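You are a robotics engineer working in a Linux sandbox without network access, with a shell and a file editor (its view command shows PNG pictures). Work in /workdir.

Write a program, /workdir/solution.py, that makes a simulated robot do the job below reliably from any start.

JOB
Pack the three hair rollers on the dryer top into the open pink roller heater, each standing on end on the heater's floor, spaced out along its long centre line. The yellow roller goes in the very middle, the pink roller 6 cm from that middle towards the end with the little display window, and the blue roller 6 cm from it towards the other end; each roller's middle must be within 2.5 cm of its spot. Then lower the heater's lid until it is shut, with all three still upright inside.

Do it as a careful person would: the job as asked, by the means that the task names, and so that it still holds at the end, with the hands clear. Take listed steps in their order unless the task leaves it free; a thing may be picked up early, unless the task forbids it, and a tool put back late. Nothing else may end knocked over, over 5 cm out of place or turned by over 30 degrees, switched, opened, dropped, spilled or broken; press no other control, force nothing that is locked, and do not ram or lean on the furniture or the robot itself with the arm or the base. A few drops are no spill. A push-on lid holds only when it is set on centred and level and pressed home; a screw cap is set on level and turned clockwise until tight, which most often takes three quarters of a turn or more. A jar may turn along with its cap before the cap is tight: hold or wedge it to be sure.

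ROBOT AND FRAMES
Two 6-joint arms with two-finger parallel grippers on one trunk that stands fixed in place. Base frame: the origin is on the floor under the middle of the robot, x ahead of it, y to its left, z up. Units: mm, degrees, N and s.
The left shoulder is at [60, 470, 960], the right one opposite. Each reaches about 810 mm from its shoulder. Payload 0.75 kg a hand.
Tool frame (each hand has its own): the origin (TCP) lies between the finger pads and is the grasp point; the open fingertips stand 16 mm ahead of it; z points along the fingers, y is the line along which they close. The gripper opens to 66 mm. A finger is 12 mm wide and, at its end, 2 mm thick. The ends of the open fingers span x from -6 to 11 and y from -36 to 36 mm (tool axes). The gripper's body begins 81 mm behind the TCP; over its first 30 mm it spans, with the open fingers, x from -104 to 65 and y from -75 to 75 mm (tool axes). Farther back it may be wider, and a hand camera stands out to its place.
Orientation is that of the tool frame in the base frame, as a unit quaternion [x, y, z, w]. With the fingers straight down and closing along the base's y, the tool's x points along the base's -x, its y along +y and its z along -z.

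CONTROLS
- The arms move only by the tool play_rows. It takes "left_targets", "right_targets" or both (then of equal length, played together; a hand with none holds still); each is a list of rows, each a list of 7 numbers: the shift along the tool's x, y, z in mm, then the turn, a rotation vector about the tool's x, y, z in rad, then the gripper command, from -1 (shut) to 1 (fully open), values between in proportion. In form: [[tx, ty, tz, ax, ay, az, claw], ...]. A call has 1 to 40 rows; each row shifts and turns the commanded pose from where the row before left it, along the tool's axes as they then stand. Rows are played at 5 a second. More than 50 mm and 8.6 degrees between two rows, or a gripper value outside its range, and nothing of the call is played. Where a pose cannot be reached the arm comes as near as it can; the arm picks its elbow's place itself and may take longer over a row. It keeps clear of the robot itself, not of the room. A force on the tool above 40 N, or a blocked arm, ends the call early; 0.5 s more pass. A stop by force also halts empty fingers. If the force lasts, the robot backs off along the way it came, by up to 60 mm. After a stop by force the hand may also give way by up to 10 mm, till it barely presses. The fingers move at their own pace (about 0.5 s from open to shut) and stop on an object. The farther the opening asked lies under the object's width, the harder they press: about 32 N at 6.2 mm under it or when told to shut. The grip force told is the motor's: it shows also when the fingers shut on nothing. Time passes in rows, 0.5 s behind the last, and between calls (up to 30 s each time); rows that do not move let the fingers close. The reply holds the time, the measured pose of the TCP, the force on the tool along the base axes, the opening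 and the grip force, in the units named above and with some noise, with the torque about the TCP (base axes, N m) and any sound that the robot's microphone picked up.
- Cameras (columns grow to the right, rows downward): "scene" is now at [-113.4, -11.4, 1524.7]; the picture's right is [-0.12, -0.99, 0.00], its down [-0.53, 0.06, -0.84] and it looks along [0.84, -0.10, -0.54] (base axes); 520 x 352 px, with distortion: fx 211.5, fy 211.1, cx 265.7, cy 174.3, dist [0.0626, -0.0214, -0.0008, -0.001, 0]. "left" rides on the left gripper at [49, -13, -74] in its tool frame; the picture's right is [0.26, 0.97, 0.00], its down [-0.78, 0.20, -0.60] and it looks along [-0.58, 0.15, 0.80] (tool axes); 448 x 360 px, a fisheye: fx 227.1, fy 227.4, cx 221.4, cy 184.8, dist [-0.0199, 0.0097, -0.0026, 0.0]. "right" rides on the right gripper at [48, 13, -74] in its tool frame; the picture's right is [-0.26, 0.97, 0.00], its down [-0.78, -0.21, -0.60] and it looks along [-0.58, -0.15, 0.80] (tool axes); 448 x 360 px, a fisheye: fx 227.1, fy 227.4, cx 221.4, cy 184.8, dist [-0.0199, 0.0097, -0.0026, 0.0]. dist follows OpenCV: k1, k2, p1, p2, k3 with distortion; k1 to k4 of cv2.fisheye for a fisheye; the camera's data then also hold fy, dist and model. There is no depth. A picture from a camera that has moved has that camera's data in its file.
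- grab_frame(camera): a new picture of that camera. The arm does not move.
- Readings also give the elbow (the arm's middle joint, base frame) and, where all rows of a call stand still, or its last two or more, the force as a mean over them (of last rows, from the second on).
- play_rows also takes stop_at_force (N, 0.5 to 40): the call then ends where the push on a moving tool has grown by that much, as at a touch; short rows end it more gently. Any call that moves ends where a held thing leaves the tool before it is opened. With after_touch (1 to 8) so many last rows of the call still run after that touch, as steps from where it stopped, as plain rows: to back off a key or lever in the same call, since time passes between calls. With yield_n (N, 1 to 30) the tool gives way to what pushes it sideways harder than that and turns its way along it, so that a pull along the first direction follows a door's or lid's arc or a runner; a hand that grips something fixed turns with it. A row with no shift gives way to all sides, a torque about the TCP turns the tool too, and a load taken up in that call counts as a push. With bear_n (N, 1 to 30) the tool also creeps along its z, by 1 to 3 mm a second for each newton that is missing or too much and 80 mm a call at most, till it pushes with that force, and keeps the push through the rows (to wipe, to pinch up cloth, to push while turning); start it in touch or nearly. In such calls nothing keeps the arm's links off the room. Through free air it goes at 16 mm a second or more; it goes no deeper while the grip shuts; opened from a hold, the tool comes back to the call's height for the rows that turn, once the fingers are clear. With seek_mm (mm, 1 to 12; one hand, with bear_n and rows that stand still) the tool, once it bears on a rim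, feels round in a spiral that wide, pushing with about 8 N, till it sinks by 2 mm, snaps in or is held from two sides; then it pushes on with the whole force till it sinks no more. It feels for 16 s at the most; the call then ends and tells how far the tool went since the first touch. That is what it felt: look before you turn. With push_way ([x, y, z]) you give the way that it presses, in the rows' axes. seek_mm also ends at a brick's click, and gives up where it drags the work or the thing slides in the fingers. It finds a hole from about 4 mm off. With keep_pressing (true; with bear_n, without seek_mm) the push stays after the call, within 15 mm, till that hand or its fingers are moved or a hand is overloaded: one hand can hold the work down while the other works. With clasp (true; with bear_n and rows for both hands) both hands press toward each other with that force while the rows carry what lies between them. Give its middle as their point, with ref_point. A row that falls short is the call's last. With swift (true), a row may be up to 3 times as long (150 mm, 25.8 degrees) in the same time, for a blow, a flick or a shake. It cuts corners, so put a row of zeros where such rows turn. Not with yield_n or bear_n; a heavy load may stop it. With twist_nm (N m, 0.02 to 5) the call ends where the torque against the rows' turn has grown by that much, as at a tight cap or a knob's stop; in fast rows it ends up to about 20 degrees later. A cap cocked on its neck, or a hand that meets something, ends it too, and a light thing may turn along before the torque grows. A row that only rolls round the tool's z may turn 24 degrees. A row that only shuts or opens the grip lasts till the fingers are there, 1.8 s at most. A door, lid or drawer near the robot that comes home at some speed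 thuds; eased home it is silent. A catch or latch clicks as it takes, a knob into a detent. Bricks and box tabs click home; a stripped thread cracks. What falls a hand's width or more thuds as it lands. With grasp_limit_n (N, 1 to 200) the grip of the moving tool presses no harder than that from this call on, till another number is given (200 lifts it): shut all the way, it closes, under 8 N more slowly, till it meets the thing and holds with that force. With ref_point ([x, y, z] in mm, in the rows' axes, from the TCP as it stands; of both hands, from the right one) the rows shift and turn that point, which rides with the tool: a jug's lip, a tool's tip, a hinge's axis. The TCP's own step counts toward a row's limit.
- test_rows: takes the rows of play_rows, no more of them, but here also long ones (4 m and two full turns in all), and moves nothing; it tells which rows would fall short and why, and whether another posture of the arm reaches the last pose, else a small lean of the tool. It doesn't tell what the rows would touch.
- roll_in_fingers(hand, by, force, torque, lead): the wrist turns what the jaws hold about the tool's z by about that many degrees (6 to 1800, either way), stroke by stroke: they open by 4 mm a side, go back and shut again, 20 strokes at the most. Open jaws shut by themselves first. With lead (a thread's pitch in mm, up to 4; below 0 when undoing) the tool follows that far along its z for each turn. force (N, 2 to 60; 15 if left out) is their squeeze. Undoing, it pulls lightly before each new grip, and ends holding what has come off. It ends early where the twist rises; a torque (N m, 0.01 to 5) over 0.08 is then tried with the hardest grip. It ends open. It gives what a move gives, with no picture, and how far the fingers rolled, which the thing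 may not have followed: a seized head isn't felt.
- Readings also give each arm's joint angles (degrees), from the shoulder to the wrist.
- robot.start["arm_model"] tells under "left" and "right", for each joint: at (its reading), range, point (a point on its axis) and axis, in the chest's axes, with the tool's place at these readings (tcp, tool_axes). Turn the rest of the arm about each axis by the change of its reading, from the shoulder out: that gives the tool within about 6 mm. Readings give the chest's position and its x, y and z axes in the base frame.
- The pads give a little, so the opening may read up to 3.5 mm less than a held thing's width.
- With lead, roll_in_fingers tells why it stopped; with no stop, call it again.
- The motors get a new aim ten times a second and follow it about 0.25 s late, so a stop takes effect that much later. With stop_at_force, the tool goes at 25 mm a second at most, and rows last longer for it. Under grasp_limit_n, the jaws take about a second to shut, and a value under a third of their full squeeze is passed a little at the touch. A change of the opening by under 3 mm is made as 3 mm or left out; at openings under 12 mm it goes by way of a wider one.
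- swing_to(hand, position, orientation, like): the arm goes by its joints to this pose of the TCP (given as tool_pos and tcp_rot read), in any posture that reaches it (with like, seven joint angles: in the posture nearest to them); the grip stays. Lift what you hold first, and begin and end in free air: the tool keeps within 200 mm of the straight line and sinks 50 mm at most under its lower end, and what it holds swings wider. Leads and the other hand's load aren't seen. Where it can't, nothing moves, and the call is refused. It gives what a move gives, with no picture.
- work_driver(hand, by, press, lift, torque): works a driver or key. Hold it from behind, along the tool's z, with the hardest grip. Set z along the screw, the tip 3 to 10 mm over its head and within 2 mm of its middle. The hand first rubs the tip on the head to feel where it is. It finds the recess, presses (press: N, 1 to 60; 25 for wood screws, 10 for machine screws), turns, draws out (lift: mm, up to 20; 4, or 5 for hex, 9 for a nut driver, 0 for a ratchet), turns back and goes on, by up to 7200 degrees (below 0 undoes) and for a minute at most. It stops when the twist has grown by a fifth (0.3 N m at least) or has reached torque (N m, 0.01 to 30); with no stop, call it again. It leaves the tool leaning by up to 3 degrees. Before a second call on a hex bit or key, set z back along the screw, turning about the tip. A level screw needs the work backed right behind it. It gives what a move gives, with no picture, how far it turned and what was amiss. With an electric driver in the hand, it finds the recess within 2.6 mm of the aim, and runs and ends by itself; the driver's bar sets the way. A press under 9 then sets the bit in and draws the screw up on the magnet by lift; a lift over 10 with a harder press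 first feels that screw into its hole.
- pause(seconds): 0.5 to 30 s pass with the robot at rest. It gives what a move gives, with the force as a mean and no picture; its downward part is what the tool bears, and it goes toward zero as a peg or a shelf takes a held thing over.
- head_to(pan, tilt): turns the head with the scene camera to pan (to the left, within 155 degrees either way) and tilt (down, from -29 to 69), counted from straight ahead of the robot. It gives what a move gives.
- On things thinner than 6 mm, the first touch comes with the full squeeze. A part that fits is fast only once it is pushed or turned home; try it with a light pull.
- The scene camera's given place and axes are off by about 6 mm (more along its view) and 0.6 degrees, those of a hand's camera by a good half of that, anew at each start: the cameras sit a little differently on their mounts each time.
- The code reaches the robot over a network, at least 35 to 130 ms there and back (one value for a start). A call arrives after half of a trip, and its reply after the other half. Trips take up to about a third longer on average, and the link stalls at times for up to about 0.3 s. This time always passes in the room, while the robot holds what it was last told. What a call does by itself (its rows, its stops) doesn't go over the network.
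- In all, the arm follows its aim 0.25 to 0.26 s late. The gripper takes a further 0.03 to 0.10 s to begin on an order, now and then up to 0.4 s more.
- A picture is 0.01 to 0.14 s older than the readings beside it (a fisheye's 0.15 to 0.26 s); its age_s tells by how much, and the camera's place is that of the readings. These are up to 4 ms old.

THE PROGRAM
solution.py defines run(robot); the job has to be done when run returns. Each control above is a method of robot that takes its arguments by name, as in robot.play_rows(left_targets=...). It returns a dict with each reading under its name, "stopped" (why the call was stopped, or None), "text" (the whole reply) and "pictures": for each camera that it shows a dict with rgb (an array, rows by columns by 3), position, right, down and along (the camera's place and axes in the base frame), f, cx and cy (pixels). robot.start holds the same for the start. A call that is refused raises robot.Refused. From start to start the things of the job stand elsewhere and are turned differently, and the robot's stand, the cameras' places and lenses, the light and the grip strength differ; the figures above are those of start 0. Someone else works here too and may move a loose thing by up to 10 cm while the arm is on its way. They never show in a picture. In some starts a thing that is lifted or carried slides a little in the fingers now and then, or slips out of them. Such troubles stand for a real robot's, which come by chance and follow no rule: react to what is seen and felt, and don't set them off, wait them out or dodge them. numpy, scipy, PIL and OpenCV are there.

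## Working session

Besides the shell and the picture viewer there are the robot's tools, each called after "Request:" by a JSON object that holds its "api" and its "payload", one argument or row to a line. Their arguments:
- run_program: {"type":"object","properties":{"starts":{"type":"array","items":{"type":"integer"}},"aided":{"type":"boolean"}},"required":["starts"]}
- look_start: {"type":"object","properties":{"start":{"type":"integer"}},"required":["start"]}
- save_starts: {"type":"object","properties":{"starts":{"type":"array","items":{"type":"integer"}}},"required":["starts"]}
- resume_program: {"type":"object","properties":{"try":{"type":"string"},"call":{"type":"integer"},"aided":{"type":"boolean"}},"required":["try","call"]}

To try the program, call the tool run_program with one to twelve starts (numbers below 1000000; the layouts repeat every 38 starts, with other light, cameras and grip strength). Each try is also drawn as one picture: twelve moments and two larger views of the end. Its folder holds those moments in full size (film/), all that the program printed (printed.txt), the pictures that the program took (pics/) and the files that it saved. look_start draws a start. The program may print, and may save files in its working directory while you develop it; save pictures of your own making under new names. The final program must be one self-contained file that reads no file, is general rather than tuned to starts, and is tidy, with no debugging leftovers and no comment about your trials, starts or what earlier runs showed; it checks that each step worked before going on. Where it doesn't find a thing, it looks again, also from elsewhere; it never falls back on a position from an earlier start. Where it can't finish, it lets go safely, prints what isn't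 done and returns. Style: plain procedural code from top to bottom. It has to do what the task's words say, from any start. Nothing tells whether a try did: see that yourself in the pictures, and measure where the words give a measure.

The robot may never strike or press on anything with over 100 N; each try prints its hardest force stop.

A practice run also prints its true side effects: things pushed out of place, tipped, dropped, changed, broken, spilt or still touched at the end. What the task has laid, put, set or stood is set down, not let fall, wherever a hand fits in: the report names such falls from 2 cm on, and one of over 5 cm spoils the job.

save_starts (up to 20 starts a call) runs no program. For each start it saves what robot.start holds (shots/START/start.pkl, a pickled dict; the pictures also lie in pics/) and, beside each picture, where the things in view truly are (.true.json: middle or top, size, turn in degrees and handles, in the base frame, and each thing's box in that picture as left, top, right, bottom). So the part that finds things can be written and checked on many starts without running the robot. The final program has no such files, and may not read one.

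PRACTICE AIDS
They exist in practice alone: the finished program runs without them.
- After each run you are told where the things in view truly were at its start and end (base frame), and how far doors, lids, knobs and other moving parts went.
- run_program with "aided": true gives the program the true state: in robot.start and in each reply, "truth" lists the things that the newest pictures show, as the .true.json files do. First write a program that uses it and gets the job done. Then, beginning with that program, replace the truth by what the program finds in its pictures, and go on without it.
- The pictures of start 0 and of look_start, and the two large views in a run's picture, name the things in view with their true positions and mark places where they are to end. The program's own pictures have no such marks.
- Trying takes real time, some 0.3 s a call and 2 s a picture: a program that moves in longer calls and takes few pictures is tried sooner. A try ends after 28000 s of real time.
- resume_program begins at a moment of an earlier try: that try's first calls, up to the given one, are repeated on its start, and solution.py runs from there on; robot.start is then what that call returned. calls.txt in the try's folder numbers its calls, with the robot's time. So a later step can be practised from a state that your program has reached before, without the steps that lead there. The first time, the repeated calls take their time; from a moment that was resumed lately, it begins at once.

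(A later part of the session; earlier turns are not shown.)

Request:
{"api": "run_program", "payload": {
  "starts": [7627,7628,7630,7631,7633,7634,7635,7636]
}}

```text
start 7627: the program ran to its end; ended at 437 s after 156 calls; force stops 3, the hardest at 40 N; side effects: none; picture: runs/032_start7627/film.png
truly, at the start (base frame, mm): hair roller middle [533.0, 238.0, 945.0], turned -152.0 degrees; hair roller middle [560.0, -137.0, 945.0], turned -29.0 degrees; roller heater lid middle [556.0, 40.0, 1067.0], turned to 100.0 degrees (shut 0.0, open 100.0); lip balm middle [600.0, 220.0, 948.0], turned -90.0 degrees
truly, at the end (base frame, mm): hair roller middle [490.0, 91.0, 961.0], turned -116.0 degrees; hair roller middle [496.0, 42.0, 961.0], turned -20.0 degrees; hair roller middle [489.0, -10.0, 961.0], turned 8.0 degrees; roller heater lid middle [486.0, 40.0, 1010.0], turned to -0.0 degrees (shut 0.0, open 100.0); roller heater start button middle [414.0, -35.0, 955.0], slid to -0.0 (shut 0.0, open 3.0); lip balm middle [600.0, 220.0, 948.0], turned -90.0 degrees
truly, parts that move: roller heater lid turns from 0 (shut) to 100 (open) degrees: 100 at the start, -0 to 100 on the way, -0 at the end; roller heater start button slides from 0 (shut) to 3 (open) mm: -0 at the start, -0 to -0 on the way, -0 at the end; dryer lint screen slides from 0 (shut) to 200 (open) mm: -0 at the start, -0 to -0 on the way, -0 at the end; dryer heat dial turns from 0 (shut) to 110 (open) degrees: 110 at the start, 110 to 110 on the way, 110 at the end; dryer start button slides from 0 (shut) to 3 (open) mm: -0 at the start, -0 to -0 on the way, -0 at the end; dryer cycle dial turns from 0 (shut) to 240 (open) degrees: 0 at the start,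 0 to 0 on the way, 0 at the end; dryer door turns from 0 (shut) to 88 (open) degrees: -0 at the start, -0 to -0 on the way, -0 at the end
The pink roller stands 8 mm from its spot.
The blue roller stands 10 mm from its spot.
The yellow roller stands 6 mm from its spot.
The lid is shut.

start 7628: the program ran to its end; ended at 375 s after 136 calls; force stops 0; side effects: none; picture: runs/032_start7628/film.png
truly, at the start (base frame, mm): hair roller middle [479.0, 187.0, 945.0], turned -149.0 degrees; hair roller middle [673.0, -88.0, 945.0], turned -132.0 degrees; hair roller middle [434.0, -163.0, 945.0], turned -111.0 degrees; roller heater lid middle [556.0, 40.0, 1067.0], turned to 100.0 degrees (shut 0.0, open 100.0); lip balm middle [600.0, 220.0, 948.0], turned -90.0 degrees
truly, at the end (base frame, mm): roller heater lid middle [486.0, 40.0, 1010.0], turned to -0.0 degrees (shut 0.0, open 100.0); lip balm middle [600.0, 220.0, 948.0], turned -90.0 degrees
truly, parts that move: roller heater lid turns from 0 (shut) to 100 (open) degrees: 100 at the start, -0 to 100 on the way, -0 at the end; roller heater start button slides from 0 (shut) to 3 (open) mm: -0 at the start, -0 to -0 on the way, -0 at the end; dryer cycle dial turns from 0 (shut) to 240 (open) degrees: 0 at the start, 0 to 0 on the way, 0 at the end; dryer heat dial turns from 0 (shut) to 110 (open) degrees: 110 at the start, 110 to 110 on the way, 110 at the end; dryer lint screen slides from 0 (shut) to 200 (open) mm: -0 at the start, -0 to -0 on the way, -0 at the end; dryer door turns from 0 (shut) to 88 (open) degrees: -0 at the start, -0 to -0 on the way, -0 at the end; dryer start button slides from 0 (shut) to 3 (open) mm: -0 at the start, -0 to -0 on the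 way, -0 at the end; washer start button slides from 0 (shut) to 3 (open) mm: -0 at the start, -0 to -0 on the way, -0 at the end
The pink roller stands 8 mm from its spot.
The blue roller stands 8 mm from its spot.
The yellow roller stands 4 mm from its spot.
The lid is shut.

start 7630: the program ran to its end; ended at 296 s after 115 calls; force stops 0; side effects: none; picture: runs/032_start7630/film.png
truly, at the start (base frame, mm): hair roller middle [453.0, 193.0, 945.0], turned 104.0 degrees; hair roller middle [555.0, -106.0, 945.0], turned -90.0 degrees; hair roller middle [362.0, -121.0, 945.0], turned -56.0 degrees; roller heater lid middle [556.0, 40.0, 1067.0], turned to 100.0 degrees (shut 0.0, open 100.0); lip balm middle [600.0, 220.0, 948.0], turned -90.0 degrees
truly, at the end (base frame, mm): roller heater lid middle [486.0, 40.0, 1010.0], turned to -0.0 degrees (shut 0.0, open 100.0); lip balm middle [600.0, 220.0, 948.0], turned -90.0 degrees; roller heater start button middle [414.0, -35.0, 955.0], slid to -0.0 (shut 0.0, open 3.0)
truly, parts that move: roller heater lid turns from 0 (shut) to 100 (open) degrees: 100 at the start, -0 to 100 on the way, -0 at the end; roller heater start button slides from 0 (shut) to 3 (open) mm: -0 at the start, -0 to -0 on the way, -0 at the end; dryer cycle dial turns from 0 (shut) to 240 (open) degrees: 0 at the start, 0 to 0 on the way, 0 at the end; dryer heat dial turns from 0 (shut) to 110 (open) degrees: 110 at the start, 110 to 110 on the way, 110 at the end; dryer door turns from 0 (shut) to 88 (open) degrees: -0 at the start, -0 to -0 on the way, -0 at the end; dryer lint screen slides from 0 (shut) to 200 (open) mm: -0 at the start, -0 to -0 on the way, -0 at the end; dryer start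 button slides from 0 (shut) to 3 (open) mm: -0 at the start, -0 to -0 on the way, -0 at the end; washer start button slides from 0 (shut) to 3 (open) mm: -0 at the start, -0 to -0 on the way, -0 at the end
The pink roller stands 10 mm from its spot.
The blue roller stands 10 mm from its spot.
The yellow roller stands 6 mm from its spot.
The lid is shut.

start 7631: the program ran to its end; ended at 301 s after 119 calls; force stops 4, the hardest at 40 N; side effects: none; picture: runs/032_start7631/film.png
truly, at the start (base frame, mm): hair roller middle [472.0, 241.0, 945.0], turned 133.0 degrees; hair roller middle [567.0, -164.0, 945.0], turned 84.0 degrees; hair roller middle [371.0, -122.0, 945.0], turned -164.0 degrees; roller heater lid middle [556.0, 40.0, 1067.0], turned to 100.0 degrees (shut 0.0, open 100.0); lip balm middle [600.0, 220.0, 948.0], turned -90.0 degrees
truly, at the end (base frame, mm): roller heater lid middle [486.0, 40.0, 1010.0], turned to -0.0 degrees (shut 0.0, open 100.0); lip balm middle [600.0, 220.0, 948.0], turned -90.0 degrees
truly, parts that move: roller heater lid turns from 0 (shut) to 100 (open) degrees: 100 at the start, -0 to 100 on the way, -0 at the end; roller heater start button slides from 0 (shut) to 3 (open) mm: -0 at the start, -0 to -0 on the way, -0 at the end; dryer cycle dial turns from 0 (shut) to 240 (open) degrees: 0 at the start, 0 to 0 on the way, 0 at the end; dryer heat dial turns from 0 (shut) to 110 (open) degrees: 110 at the start, 110 to 110 on the way, 110 at the end; dryer door turns from 0 (shut) to 88 (open) degrees: -0 at the start, -0 to -0 on the way, -0 at the end; dryer lint screen slides from 0 (shut) to 200 (open) mm: -0 at the start, -0 to -0 on the way, -0 at the end; dryer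 start button slides from 0 (shut) to 3 (open) mm: -0 at the start, -0 to -0 on the way, -0 at the end; washer start button slides from 0 (shut) to 3 (open) mm: -0 at the start, -0 to -0 on the way, -0 at the end
The pink roller stands 8 mm from its spot.
The blue roller stands 13 mm from its spot.
The yellow roller stands 4 mm from its spot.
The lid is shut.

start 7633: the program ran to its end; ended at 351 s after 141 calls; force stops 0; side effects: none; picture: runs/032_start7633/film.png
truly, at the start (base frame, mm): hair roller middle [446.0, 98.0, 945.0], turned 80.0 degrees; hair roller middle [493.0, -311.0, 945.0], turned -164.0 degrees; roller heater lid middle [606.0, -110.0, 1067.0], turned to 100.0 degrees (shut 0.0, open 100.0); roller heater start button middle [464.0, -185.0, 955.0], slid to -0.0 (shut 0.0, open 3.0); washer lid middle [620.0, 602.0, 910.0], turned to -0.0 degrees (shut 0.0, open 100.0)
truly, at the end (base frame, mm): hair roller middle [545.0, -56.0, 961.0], turned 42.0 degrees; hair roller middle [546.0, -110.0, 961.0], turned 63.0 degrees; roller heater lid middle [536.0, -110.0, 1010.0], turned to -0.0 degrees (shut 0.0, open 100.0); roller heater start button middle [464.0, -185.0, 955.0], slid to -0.0 (shut 0.0, open 3.0); washer lid middle [620.0, 602.0, 910.0], turned to -0.0 degrees (shut 0.0, open 100.0)
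truly, parts that move: roller heater lid turns from 0 (shut) to 100 (open) degrees: 100 at the start, -0 to 100 on the way, -0 at the end; roller heater start button slides from 0 (shut) to 3 (open) mm: -0 at the start, -0 to -0 on the way, -0 at the end; washer lid turns from 0 (shut) to 100 (open) degrees: -0 at the start, -0 to -0 on the way, -0 at the end; dryer lint screen slides from 0 (shut) to 200 (open) mm: -0 at the start, -0 to -0 on the way, -0 at the end; dryer heat dial turns from 0 (shut) to 110 (open) degrees: 110 at the start, 110 to 110 on the way, 110 at the end; dryer start button slides from 0 (shut) to 3 (open) mm: -0 at the start, -0 to -0 on the way, -0 at the end; dryer cycle dial turns from 0 (shut) to 240 (open) degrees: 0 at the start, 0 to 0 on the way, 0 at the end
The pink roller stands 8 mm from its spot.
The blue roller stands 10 mm from its spot.
The yellow roller stands 6 mm from its spot.
The lid is shut.

start 7634: the program ran to its end; ended at 295 s after 118 calls; force stops 0; side effects: none; picture: runs/032_start7634/film.png
truly, at the start (base frame, mm): hair roller middle [520.0, 108.0, 945.0], turned 112.0 degrees; hair roller middle [701.0, -280.0, 945.0], turned -36.0 degrees; hair roller middle [623.0, -316.0, 945.0], turned 140.0 degrees; roller heater lid middle [606.0, -110.0, 1067.0], turned to 100.0 degrees (shut 0.0, open 100.0); roller heater start button middle [464.0, -185.0, 955.0], slid to -0.0 (shut 0.0, open 3.0); washer lid middle [620.0, 602.0, 910.0], turned to -0.0 degrees (shut 0.0, open 100.0)
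truly, at the end (base frame, mm): hair roller middle [547.0, -57.0, 961.0], turned 63.0 degrees; roller heater lid middle [536.0, -110.0, 1010.0], turned to -0.0 degrees (shut 0.0, open 100.0); roller heater start button middle [464.0, -185.0, 955.0], slid to -0.0 (shut 0.0, open 3.0); washer lid middle [620.0, 602.0, 910.0], turned to -0.0 degrees (shut 0.0, open 100.0)
truly, parts that move: roller heater lid turns from 0 (shut) to 100 (open) degrees: 100 at the start, -0 to 100 on the way, -0 at the end; roller heater start button slides from 0 (shut) to 3 (open) mm: -0 at the start, -0 to -0 on the way, -0 at the end; washer lid turns from 0 (shut) to 100 (open) degrees: -0 at the start, -0 to -0 on the way, -0 at the end; dryer cycle dial turns from 0 (shut) to 240 (open) degrees: 0 at the start, 0 to 0 on the way, 0 at the end; washer start button slides from 0 (shut) to 3 (open) mm: -0 at the start, -0 to -0 on the way, -0 at the end; dryer heat dial turns from 0 (shut) to 110 (open) degrees: 110 at the start, 110 to 110 on the way, 110 at the end; dryer lint screen slides from 0 (shut) to 200 (open) mm: -0 at the start, -0 to -0 on the way, -0 at the end; dryer start button slides from 0 (shut) to 3 (open) mm: -0 at the start, -0 to -0 on the way, -0 at the end
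The pink roller stands 10 mm from its spot.
The blue roller stands 8 mm from its spot.
The yellow roller stands 2 mm from its spot.
The lid is shut.

start 7635: the program ran to its end; ended at 501 s after 180 calls; force stops 6, the hardest at 40 N; side effects: none; picture: runs/032_start7635/film.png
truly, at the start (base frame, mm): hair roller middle [355.0, 155.0, 945.0], turned 12.0 degrees; hair roller middle [628.0, -171.0, 945.0], turned 82.0 degrees; hair roller middle [362.0, -180.0, 945.0], turned 168.0 degrees; roller heater lid middle [556.0, -10.0, 1067.0], turned to 100.0 degrees (shut 0.0, open 100.0); washer lid middle [570.0, 702.0, 910.0], turned to -0.0 degrees (shut 0.0, open 100.0)
truly, at the end (base frame, mm): roller heater lid middle [486.0, -10.0, 1010.0], turned to -0.0 degrees (shut 0.0, open 100.0); washer lid middle [570.0, 702.0, 910.0], turned to -0.0 degrees (shut 0.0, open 100.0)
truly, parts that move: roller heater lid turns from 0 (shut) to 100 (open) degrees: 100 at the start, -0 to 100 on the way, -0 at the end; washer lid turns from 0 (shut) to 100 (open) degrees: -0 at the start, -0 to -0 on the way, -0 at the end; roller heater start button slides from 0 (shut) to 3 (open) mm: -0 at the start, -0 to -0 on the way, -0 at the end; dryer heat dial turns from 0 (shut) to 110 (open) degrees: 110 at the start, 110 to 110 on the way, 110 at the end; dryer cycle dial turns from 0 (shut) to 240 (open) degrees: 0 at the start, 0 to 0 on the way, 0 at the end; dryer door turns from 0 (shut) to 88 (open) degrees: -0 at the start, -0 to -0 on the way, -0 at the end; dryer lint screen slides from 0 (shut) to 200 (open) mm: -0 at the start, -0 to -0 on the way, -0 at the end; dryer start button slides from 0 (shut) to 3 (open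) mm: -0 at the start, -0 to -0 on the way, -0 at the end
Not every roller is seen on its spot under the lid, so the lid is opened again.
The pink roller stands 12 mm from its spot.
The blue roller stands 10 mm from its spot.
The yellow roller stands 6 mm from its spot.
The lid is shut.

start 7636: the program ran to its end; ended at 351 s after 132 calls; force stops 7, the hardest at 40 N; side effects: none; picture: runs/032_start7636/film.png
truly, at the start (base frame, mm): hair roller middle [437.0, 266.0, 945.0], turned -39.0 degrees; hair roller middle [653.0, -66.0, 945.0], turned 172.0 degrees; hair roller middle [410.0, -120.0, 945.0], turned -141.0 degrees; roller heater lid middle [556.0, 40.0, 1067.0], turned to 100.0 degrees (shut 0.0, open 100.0); lip balm middle [600.0, 220.0, 948.0], turned -90.0 degrees
truly, at the end (base frame, mm): roller heater lid middle [486.0, 40.0, 1010.0], turned to -0.0 degrees (shut 0.0, open 100.0); roller heater start button middle [414.0, -35.0, 955.0], slid to -0.0 (shut 0.0, open 3.0); lip balm middle [600.0, 220.0, 948.0], turned -90.0 degrees
truly, parts that move: roller heater lid turns from 0 (shut) to 100 (open) degrees: 100 at the start, -0 to 100 on the way, -0 at the end; roller heater start button slides from 0 (shut) to 3 (open) mm: -0 at the start, -0 to -0 on the way, -0 at the end; dryer cycle dial turns from 0 (shut) to 240 (open) degrees: 0 at the start, 0 to 0 on the way, 0 at the end; washer start button slides from 0 (shut) to 3 (open) mm: -0 at the start, -0 to -0 on the way, -0 at the end; dryer heat dial turns from 0 (shut) to 110 (open) degrees: 110 at the start, 110 to 110 on the way, 110 at the end; dryer lint screen slides from 0 (shut) to 200 (open) mm: -0 at the start, -0 to -0 on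 the way, -0 at the end; dryer door turns from 0 (shut) to 88 (open) degrees: -0 at the start, -0 to -0 on the way, -0 at the end
The pink roller stands 8 mm from its spot.
The blue roller stands 10 mm from its spot.
The yellow roller stands 0 mm from its spot.
The lid is shut.
```

```bash
cd /workdir && cat dev/ends.py && ls && ls -d */ && ls -la solution.py && md5sum solution.py
```

```text
import sys,glob,cv2,numpy as np
tiles=[]
for d in sorted(glob.glob(f'runs/{sys.argv[1]}_*')):
    p=sorted(glob.glob(d+'/pics/*.png'))
    pair=[]
    for f in (p[-5],p[-1]):
        im=cv2.imread(f); im=(255*(im/255.)**0.75).astype(np.uint8); im=cv2.resize(im[10:250,90:360],(270,240)); pair.append(im)
    t=np.hstack(pair); cv2.putText(t,d.split('start')[1],(4,16),0,0.55,(0,255,255),2); tiles.append(t)
cv2.imwrite('tmp/m.png',np.vstack([np.hstack(tiles[i:i+3]) for i in range(0,len(tiles),3)]))
dev
pics
runs
shots
solution.py
src
start0
tmp
dev/
pics/
runs/
shots/
src/
start0/
tmp/
-rw-r--r-- 1 agent agent 76627 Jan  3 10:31 solution.py
b13583c91305f323d059c6ba84b4f1b1  solution.py
```

```bash
cd /workdir && find . -maxdepth 3 -type d | grep -E '03[0-2]' | head -100
```

```text
./runs/030_start7604
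./runs/030_start7604/film
./runs/030_start7604/pics
./runs/031_start7618
./runs/031_start7618/film
./runs/031_start7618/pics
./runs/031_start7617
./runs/031_start7617/film
./runs/031_start7617/pics
./runs/031_start7615
./runs/031_start7615/film
./runs/031_start7615/pics
./runs/030_start7609
./runs/030_start7609/film
./runs/030_start7609/pics
./runs/032_start7627
./runs/032_start7627/film
./runs/032_start7627/pics
./runs/030_start7602
./runs/030_start7602/film
./runs/030_start7602/pics
./runs/030_start7607
./runs/030_start7607/film
./runs/030_start7607/pics
./runs/030_start7606
./runs/030_start7606/film
./runs/030_start7606/pics
./runs/032_start7631
./runs/032_start7631/film
./runs/032_start7631/pics
./runs/030_start7601
./runs/030_start7601/film
./runs/030_start7601/pics
./runs/031_start7625
./runs/031_start7625/film
./runs/031_start7625/pics
./runs/031_start7620
./runs/031_start7620/film
./runs/031_start7620/pics
./runs/031_start7619
./runs/031_start7619/film
./runs/031_start7619/pics
./runs/032_start7633
./runs/032_start7633/film
./runs/032_start7633/pics
./runs/031_start7616
./runs/031_start7616/film
./runs/031_start7616/pics
./runs/031_start7626
./runs/031_start7626/film
./runs/031_start7626/pics
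./runs/032_start7634
./runs/032_start7634/film
./runs/032_start7634/pics
./runs/030_start7608
./runs/030_start7608/film
./runs/030_start7608/pics
./runs/030_start7603
./runs/030_start7603/film
./runs/030_start7603/pics
./runs/032_start7630
./runs/032_start7630/film
./runs/032_start7630/pics
./runs/032_start7636
./runs/032_start7636/film
./runs/032_start7636/pics
./runs/032_start7635
./runs/032_start7635/film
./runs/032_start7635/pics
./runs/032_start7628
./runs/032_start7628/film
./runs/032_start7628/pics
./runs/030_start7605
./runs/030_start7605/film
./runs/030_start7605/pics
./runs/030_start7600
./runs/030_start7600/film
./runs/030_start7600/pics
./runs/030_start7612
./runs/030_start7612/film
./runs/030_start7612/pics
./runs/030_start7614
./runs/030_start7614/film
./runs/030_start7614/pics
```

```bash
cd /workdir && cat > dev/ends2.py <<'EOF'
import sys,glob,cv2,numpy as np
tiles=[]
for d in sorted(glob.glob(f'runs/{sys.argv[1]}_*')):
    p=sorted(glob.glob(d+'/pics/*.png'))
    if not p: continue
    pair=[]
    for f in (p[-5],p[-1]):
        im=cv2.imread(f); im=(255*(im/255.)**0.75).astype(np.uint8); im=cv2.resize(im[10:250,90:360],(270,240)); pair.append(im)
    t=np.hstack(pair); cv2.putText(t,d.split('start')[1],(4,16),0,0.55,(0,255,255),2); tiles.append(t)
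while len(tiles)%3: tiles.append(np.zeros_like(tiles[0]))
cv2.imwrite(f'tmp/m{sys.argv[1]}.png',np.vstack([np.hstack(tiles[i:i+3]) for i in range(0,len(tiles),3)]))
EOF
for b in 030 031 032; do python3 dev/ends2.py $b; done; for d in runs/029_* runs/03[0-2]_*; do [ -d $d ] && { echo "== $d"; cat $d/printed.txt; }; done; ls runs/031_start7619
```

```text
== runs/029_start136
The pink roller stands 8 mm from its spot.
The blue roller stands 12 mm from its spot.
The yellow roller stands 7 mm from its spot.
The lid is shut.
== runs/029_start137
The pink roller stands 8 mm from its spot.
The blue roller stands 8 mm from its spot.
The yellow roller stands 2 mm from its spot.
The lid is shut.
== runs/029_start4001
The pink roller stands 2 mm from its spot.
The blue roller stands 11 mm from its spot.
The yellow roller stands 6 mm from its spot.
The lid is shut.
== runs/029_start4013
The pink roller stands 9 mm from its spot.
The blue roller stands 9 mm from its spot.
The yellow roller stands 4 mm from its spot.
The lid is shut.
== runs/029_start4022
The pink roller stands 9 mm from its spot.
The blue roller stands 10 mm from its spot.
The yellow roller stands 6 mm from its spot.
The lid is shut.
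== runs/029_start50007
The pink roller stands 6 mm from its spot.
The blue roller stands 12 mm from its spot.
The yellow roller stands 4 mm from its spot.
The lid is shut.
== runs/029_start50018
The pink roller stands 10 mm from its spot.
The blue roller stands 10 mm from its spot.
The yellow roller stands 4 mm from its spot.
The lid is shut.
== runs/029_start50029
The pink roller stands 11 mm from its spot.
The blue roller stands 8 mm from its spot.
The yellow roller stands 4 mm from its spot.
The lid is shut.
== runs/029_start612345
The pink roller stands 6 mm from its spot.
The blue roller stands 8 mm from its spot.
The yellow roller stands 4 mm from its spot.
The lid is shut.
== runs/029_start612356
The pink roller stands 10 mm from its spot.
The blue roller stands 6 mm from its spot.
The yellow roller stands 2 mm from its spot.
The lid is shut.
== runs/029_start870001
The pink roller stands 11 mm from its spot.
The blue roller stands 8 mm from its spot.
The yellow roller stands 2 mm from its spot.
The lid is shut.
== runs/029_start999983
The pink roller stands 10 mm from its spot.
The blue roller stands 10 mm from its spot.
The yellow roller stands 2 mm from its spot.
The lid is shut.
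== runs/030_start7600
The pink roller stands 7 mm from its spot.
The blue roller stands 10 mm from its spot.
The yellow roller stands 6 mm from its spot.
The lid is shut.
== runs/030_start7601
The pink roller stands 6 mm from its spot.
The blue roller stands 10 mm from its spot.
The yellow roller stands 0 mm from its spot.
The lid is shut.
== runs/030_start7602
The pink roller stands 10 mm from its spot.
The blue roller stands 8 mm from its spot.
The yellow roller stands 2 mm from its spot.
The lid is shut.
== runs/030_start7603
The pink roller stands 8 mm from its spot.
The blue roller stands 14 mm from its spot.
The yellow roller stands 0 mm from its spot.
The lid is shut.
== runs/030_start7604
The pink roller stands 8 mm from its spot.
The blue roller stands 4 mm from its spot.
The yellow roller stands 2 mm from its spot.
The lid is shut.
== runs/030_start7605
The pink roller stands 8 mm from its spot.
The blue roller stands 12 mm from its spot.
The yellow roller stands 6 mm from its spot.
The lid is shut.
== runs/030_start7606
The pink roller stands 8 mm from its spot.
The blue roller stands 8 mm from its spot.
The yellow roller stands 0 mm from its spot.
The lid is shut.
== runs/030_start7607
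The pink roller stands 8 mm from its spot.
The blue roller stands 10 mm from its spot.
The yellow roller stands 0 mm from its spot.
The lid is shut.
== runs/030_start7608
The pink roller stands 8 mm from its spot.
The blue roller stands 9 mm from its spot.
The yellow roller stands 4 mm from its spot.
The lid is shut.
== runs/030_start7609
The pink roller stands 8 mm from its spot.
The blue roller stands 4 mm from its spot.
The yellow roller stands 6 mm from its spot.
The lid is shut.
== runs/030_start7612
Not every roller is seen on its spot under the lid, so the lid is opened again.
The pink roller stands 10 mm from its spot.
The blue roller stands 12 mm from its spot.
The yellow roller stands 4 mm from its spot.
The lid is shut.
== runs/030_start7614
Not every roller is seen on its spot under the lid, so the lid is opened again.
The pink roller stands 8 mm from its spot.
The blue roller stands 10 mm from its spot.
The yellow roller stands 6 mm from its spot.
The lid is shut.
== runs/031_start7615
The pink roller stands 7 mm from its spot.
The blue roller stands 8 mm from its spot.
The yellow roller stands 0 mm from its spot.
The lid is shut.
== runs/031_start7616
The pink roller stands 8 mm from its spot.
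The blue roller stands 9 mm from its spot.
The yellow roller stands 6 mm from its spot.
The lid is shut.
== runs/031_start7617
The pink roller stands 6 mm from its spot.
The blue roller stands 10 mm from its spot.
The yellow roller stands 6 mm from its spot.
The lid is shut.
== runs/031_start7618
The pink roller stands 8 mm from its spot.
The blue roller stands 8 mm from its spot.
The yellow roller stands 0 mm from its spot.
The lid is shut.
== runs/031_start7619
The pink roller slipped out of the fingers.
The pink roller stands 10 mm from its spot.
The blue roller stands 11 mm from its spot.
The yellow roller stands 4 mm from its spot.
The lid is shut.
== runs/031_start7620
The pink roller stands 8 mm from its spot.
The blue roller stands 10 mm from its spot.
The yellow roller stands 2 mm from its spot.
The lid is shut.
== runs/031_start7625
The pink roller stands 8 mm from its spot.
The blue roller stands 8 mm from its spot.
The yellow roller stands 10 mm from its spot.
The lid is shut.
== runs/031_start7626
The pink roller stands 8 mm from its spot.
The blue roller stands 7 mm from its spot.
The yellow roller stands 9 mm from its spot.
The lid is shut.
== runs/032_start7627
The pink roller stands 8 mm from its spot.
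The blue roller stands 10 mm from its spot.
The yellow roller stands 6 mm from its spot.
The lid is shut.
== runs/032_start7628
The pink roller stands 8 mm from its spot.
The blue roller stands 8 mm from its spot.
The yellow roller stands 4 mm from its spot.
The lid is shut.
== runs/032_start7630
The pink roller stands 10 mm from its spot.
The blue roller stands 10 mm from its spot.
The yellow roller stands 6 mm from its spot.
The lid is shut.
== runs/032_start7631
The pink roller stands 8 mm from its spot.
The blue roller stands 13 mm from its spot.
The yellow roller stands 4 mm from its spot.
The lid is shut.
== runs/032_start7633
The pink roller stands 8 mm from its spot.
The blue roller stands 10 mm from its spot.
The yellow roller stands 6 mm from its spot.
The lid is shut.
== runs/032_start7634
The pink roller stands 10 mm from its spot.
The blue roller stands 8 mm from its spot.
The yellow roller stands 2 mm from its spot.
The lid is shut.
== runs/032_start7635
Not every roller is seen on its spot under the lid, so the lid is opened again.
The pink roller stands 12 mm from its spot.
The blue roller stands 10 mm from its spot.
The yellow roller stands 6 mm from its spot.
The lid is shut.
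== runs/032_start7636
The pink roller stands 8 mm from its spot.
The blue roller stands 10 mm from its spot.
The yellow roller stands 0 mm from its spot.
The lid is shut.
calls.txt
film
film.png
pics
printed.txt
solution.py
```

View /workdir/tmp/m030.png

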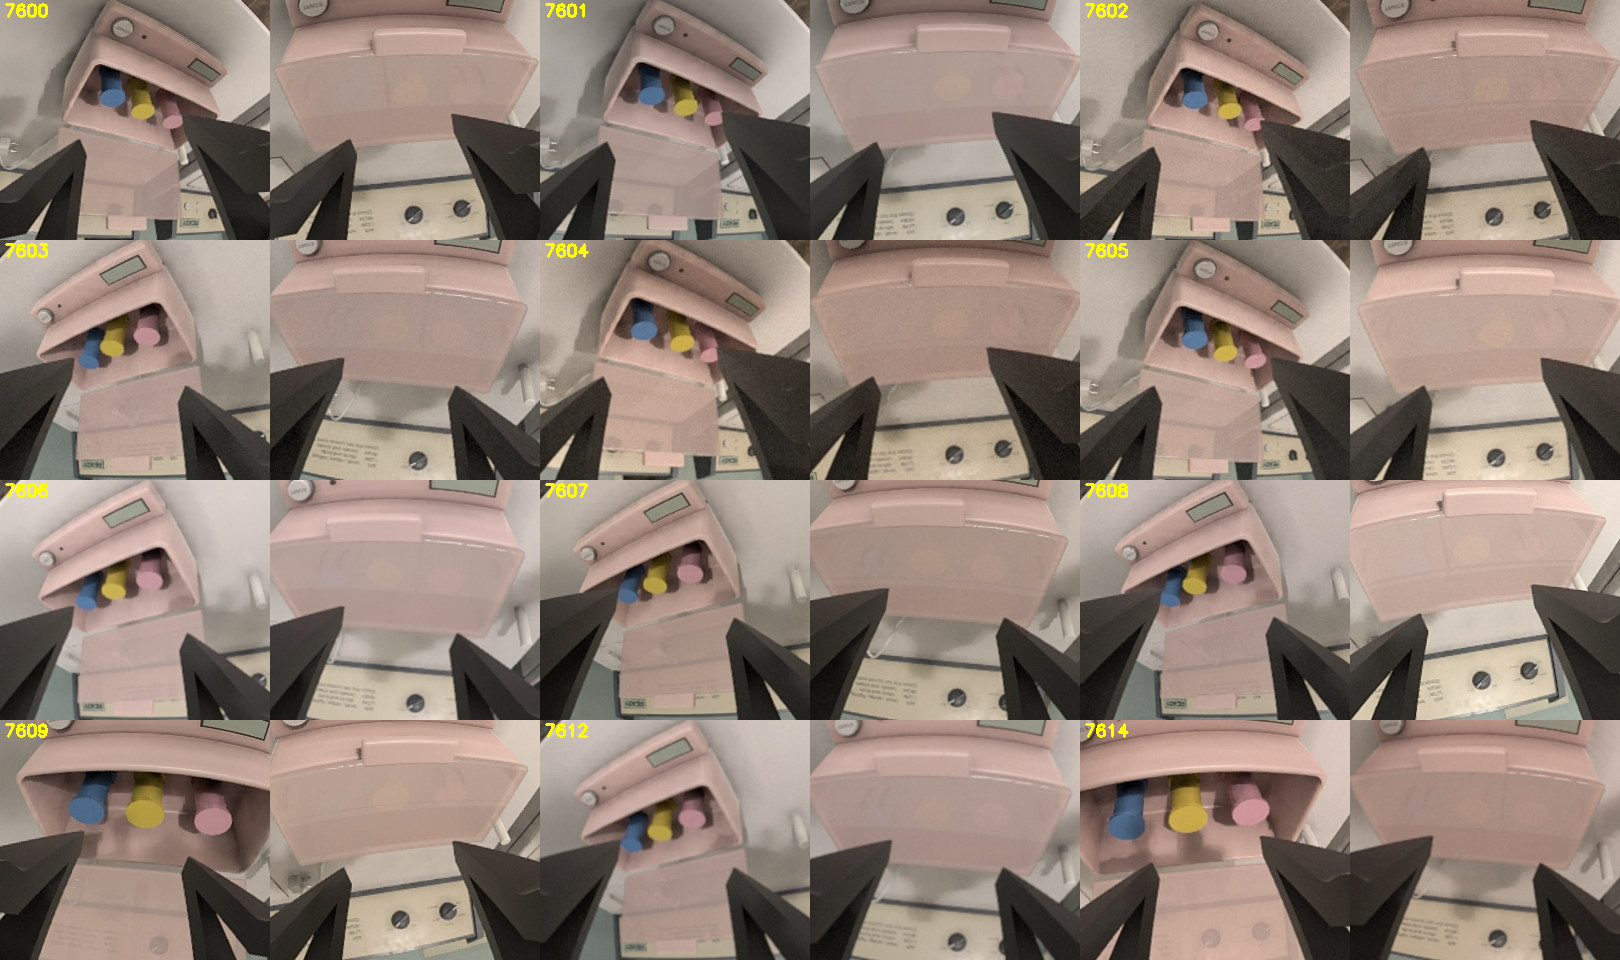

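View /workdir/tmp/m031.png

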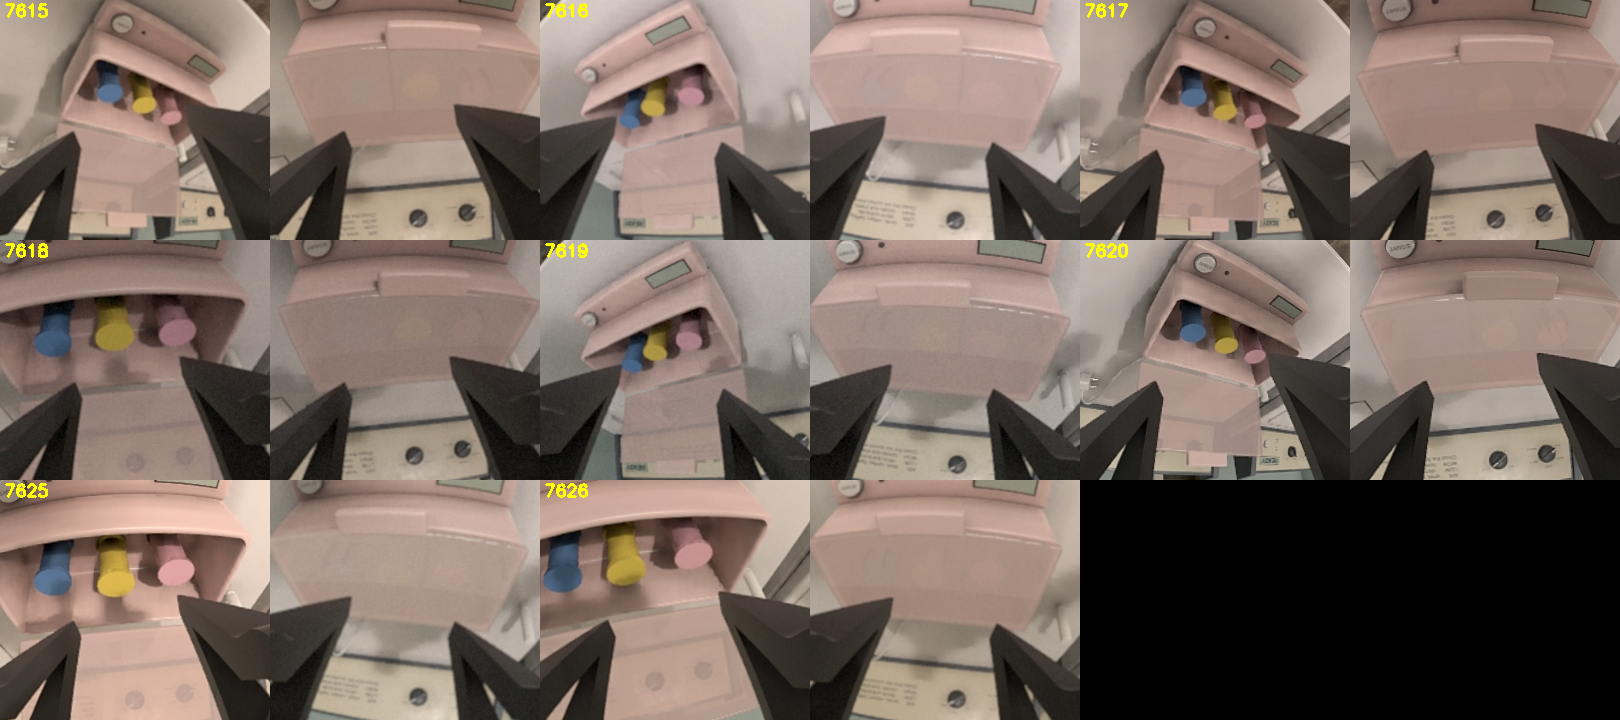

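View /workdir/tmp/m032.png

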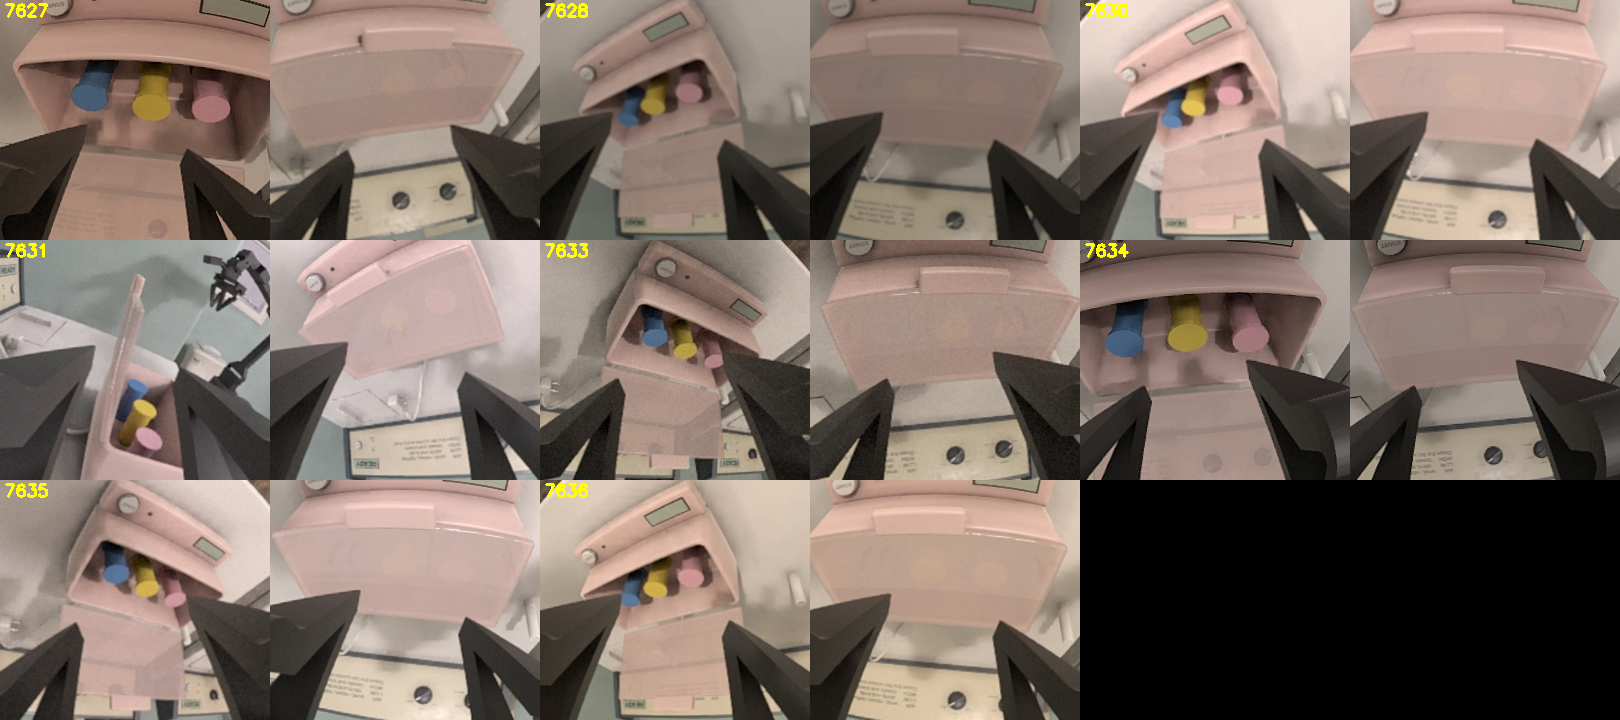

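View /workdir/runs/031_start7619/film.png

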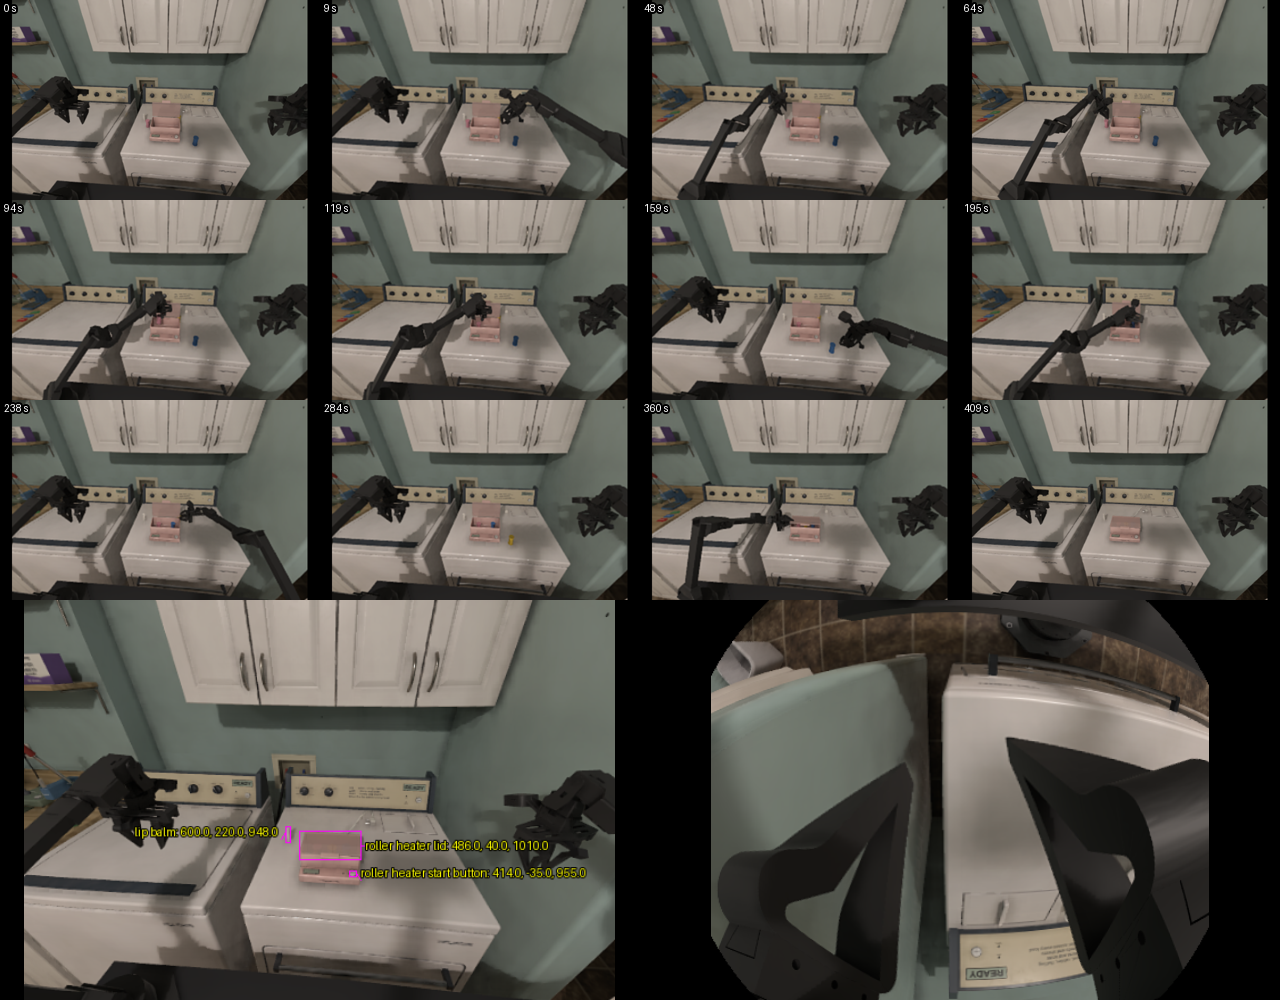

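```bash
cd /workdir && md5sum solution.py runs/029_start136/solution.py runs/032_start7636/solution.py && cat runs/031_start7619/calls.txt | cut -c1-200 | head -120
```

```text
b13583c91305f323d059c6ba84b4f1b1  solution.py
b13583c91305f323d059c6ba84b4f1b1  runs/029_start136/solution.py
b13583c91305f323d059c6ba84b4f1b1  runs/032_start7636/solution.py
1 0.2 s grab_frame
2 3.2 s play_rows
3 3.2 s grab_frame
4 8.8 s play_rows
5 8.8 s grab_frame
6 14.5 s play_rows
7 14.5 s grab_frame
8 19.2 s play_rows
9 19.2 s grab_frame
10 26.8 s play_rows
11 31.2 s play_rows
12 31.3 s grab_frame
13 36.5 s play_rows
14 36.6 s grab_frame
15 41.0 s play_rows
16 48.1 s play_rows
17 48.1 s grab_frame
18 51.9 s play_rows
19 51.9 s grab_frame
20 54.5 s play_rows
21 56.5 s play_rows
22 60.4 s play_rows
23 64.0 s pause
24 64.0 s grab_frame
25 68.8 s play_rows
26 70.3 s play_rows
27 70.4 s grab_frame
28 74.0 s play_rows
29 75.4 s play_rows
30 76.9 s play_rows
31 77.0 s grab_frame
32 79.8 s play_rows
33 81.9 s play_rows
34 84.8 s play_rows
35 84.8 s grab_frame
36 93.7 s play_rows
37 93.7 s grab_frame
38 95.6 s play_rows
39 99.6 s play_rows
40 99.7 s grab_frame
41 101.5 s play_rows
42 103.5 s play_rows
43 105.1 s play_rows
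44 106.5 s play_rows
45 110.5 s play_rows
46 110.5 s grab_frame
47 119.0 s play_rows
48 124.1 s play_rows
49 128.0 s play_rows
50 128.0 s grab_frame
51 131.2 s play_rows
52 132.6 s play_rows
53 133.9 s play_rows
54 135.3 s play_rows
55 135.4 s grab_frame
56 138.0 s play_rows
57 139.8 s play_rows
58 141.9 s play_rows
59 142.0 s grab_frame
60 147.8 s play_rows
61 147.9 s grab_frame
62 150.3 s play_rows
63 150.4 s grab_frame
64 152.1 s play_rows
65 153.9 s play_rows
66 155.2 s play_rows
67 159.4 s play_rows
68 159.5 s grab_frame
69 166.1 s play_rows
70 172.2 s play_rows
71 173.6 s play_rows
72 173.7 s grab_frame
73 176.9 s play_rows
74 177.1 s grab_frame
75 179.8 s play_rows
76 181.8 s play_rows
77 184.2 s play_rows
78 184.2 s grab_frame
79 190.8 s play_rows
80 190.8 s grab_frame
81 194.7 s play_rows
82 196.1 s play_rows
83 196.2 s grab_frame
84 198.5 s play_rows
85 200.4 s play_rows
86 201.8 s play_rows
87 205.8 s play_rows
88 205.9 s grab_frame
89 218.0 s play_rows
90 223.1 s play_rows
91 224.9 s play_rows
92 224.9 s grab_frame
93 225.3 s grab_frame
94 229.3 s play_rows
95 230.7 s play_rows
96 232.0 s play_rows
97 233.4 s play_rows
98 233.5 s grab_frame
99 236.1 s play_rows
100 238.1 s play_rows
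101 240.5 s play_rows
102 240.6 s grab_frame
103 254.6 s play_rows
104 258.6 s play_rows
105 258.6 s grab_frame
106 260.5 s play_rows
107 262.9 s play_rows
108 262.9 s grab_frame
109 264.9 s play_rows
110 266.7 s play_rows
111 268.2 s play_rows
112 269.8 s play_rows
113 271.0 s play_rows
114 276.0 s play_rows
115 276.1 s grab_frame
116 283.6 s play_rows
117 290.0 s play_rows
118 291.2 s play_rows
119 291.2 s grab_frame
120 294.5 s play_rows
```

```bash
cd /workdir && cat > dev/look3.py <<'EOF'
import sys,glob,cv2,numpy as np,os
def sheet(files,out,cols=6,stretch=False):
    tiles=[]
    for f in files:
        im=cv2.imread(f); im=(255*(im/255.)**0.8).astype(np.uint8); im=cv2.resize(im,(300,240))
        cv2.putText(im,f.split('start')[1].split('/')[0]+' '+os.path.basename(f)[:-4],(4,16),0,0.5,(0,255,255),1); tiles.append(im)
    while len(tiles)%cols: tiles.append(np.zeros_like(tiles[0]))
    cv2.imwrite(out,np.vstack([np.hstack(tiles[i:i+cols]) for i in range(0,len(tiles),cols)]))
p=sorted(glob.glob('runs/031_start7619/pics/*.png')); print([os.path.basename(x) for x in p])
sheet(p[8:26],'tmp/slip.png')
tiles=[]
for s in ('032_start7627','032_start7631','030_start7612','030_start7614','032_start7635','031_start7619'):
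    p=sorted(glob.glob(f'runs/{s}/pics/*.png')); print(s,len(p))
    im=cv2.imread(p[-1])[10:200,80:370]
    lab=cv2.cvtColor(cv2.GaussianBlur(im.astype(np.float32)/255,(0,0),1.8),cv2.COLOR_BGR2Lab)
    m=np.median(lab[70:110,80:200].reshape(-1,3),0)
    lab[...,1:]=(lab[...,1:]-m[1:])*10; lab[...,0]=np.clip((lab[...,0]-m[0])*4+60,0,100)
    t=(np.clip(cv2.cvtColor(lab,cv2.COLOR_Lab2BGR),0,1)*255).astype(np.uint8); t=cv2.resize(t,None,fx=1.8,fy=1.8)
    cv2.putText(t,s[-4:],(4,20),0,0.7,(0,255,255),2); tiles.append(t)
cv2.imwrite('tmp/thru.png',np.vstack([np.hstack(tiles[:3]),np.hstack(tiles[3:])]))
for s in ('030_start7612','030_start7614','032_start7635'):
    p=sorted(glob.glob(f'runs/{s}/pics/*.png')); sheet(p[-24:],f'tmp/re{s[-4:]}.png')
EOF
python3 dev/look3.py
```

```text
['000_left.png', '000_right.png', '000_scene.png', '001_scene.png', '003_scene.png', '006_right.png', '009_right.png', '011_right.png', '015_left.png', '018_left.png', '022_left.png', '024_left.png', '031_scene.png', '035_left.png', '040_left.png', '045_left.png', '048_left.png', '052_left.png', '059_left.png', '065_right.png', '071_right.png', '075_right.png', '078_right.png', '080_right.png', '086_right.png', '091_left.png', '093_left.png', '098_left.png', '100_left.png', '104_left.png', '110_left.png', '115_right.png', '116_scene.png', '121_right.png', '126_right.png', '130_right.png', '133_right.png', '141_right.png', '146_left.png', '148_left.png', '153_left.png', '155_left.png', '158_left.png', '164_left.png', '167_left.png', '171_left.png', '180_left.png', '189_left.png', '192_left.png']
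032_start7627 47
032_start7631 40
030_start7612 55
030_start7614 49
032_start7635 47
031_start7619 49
```

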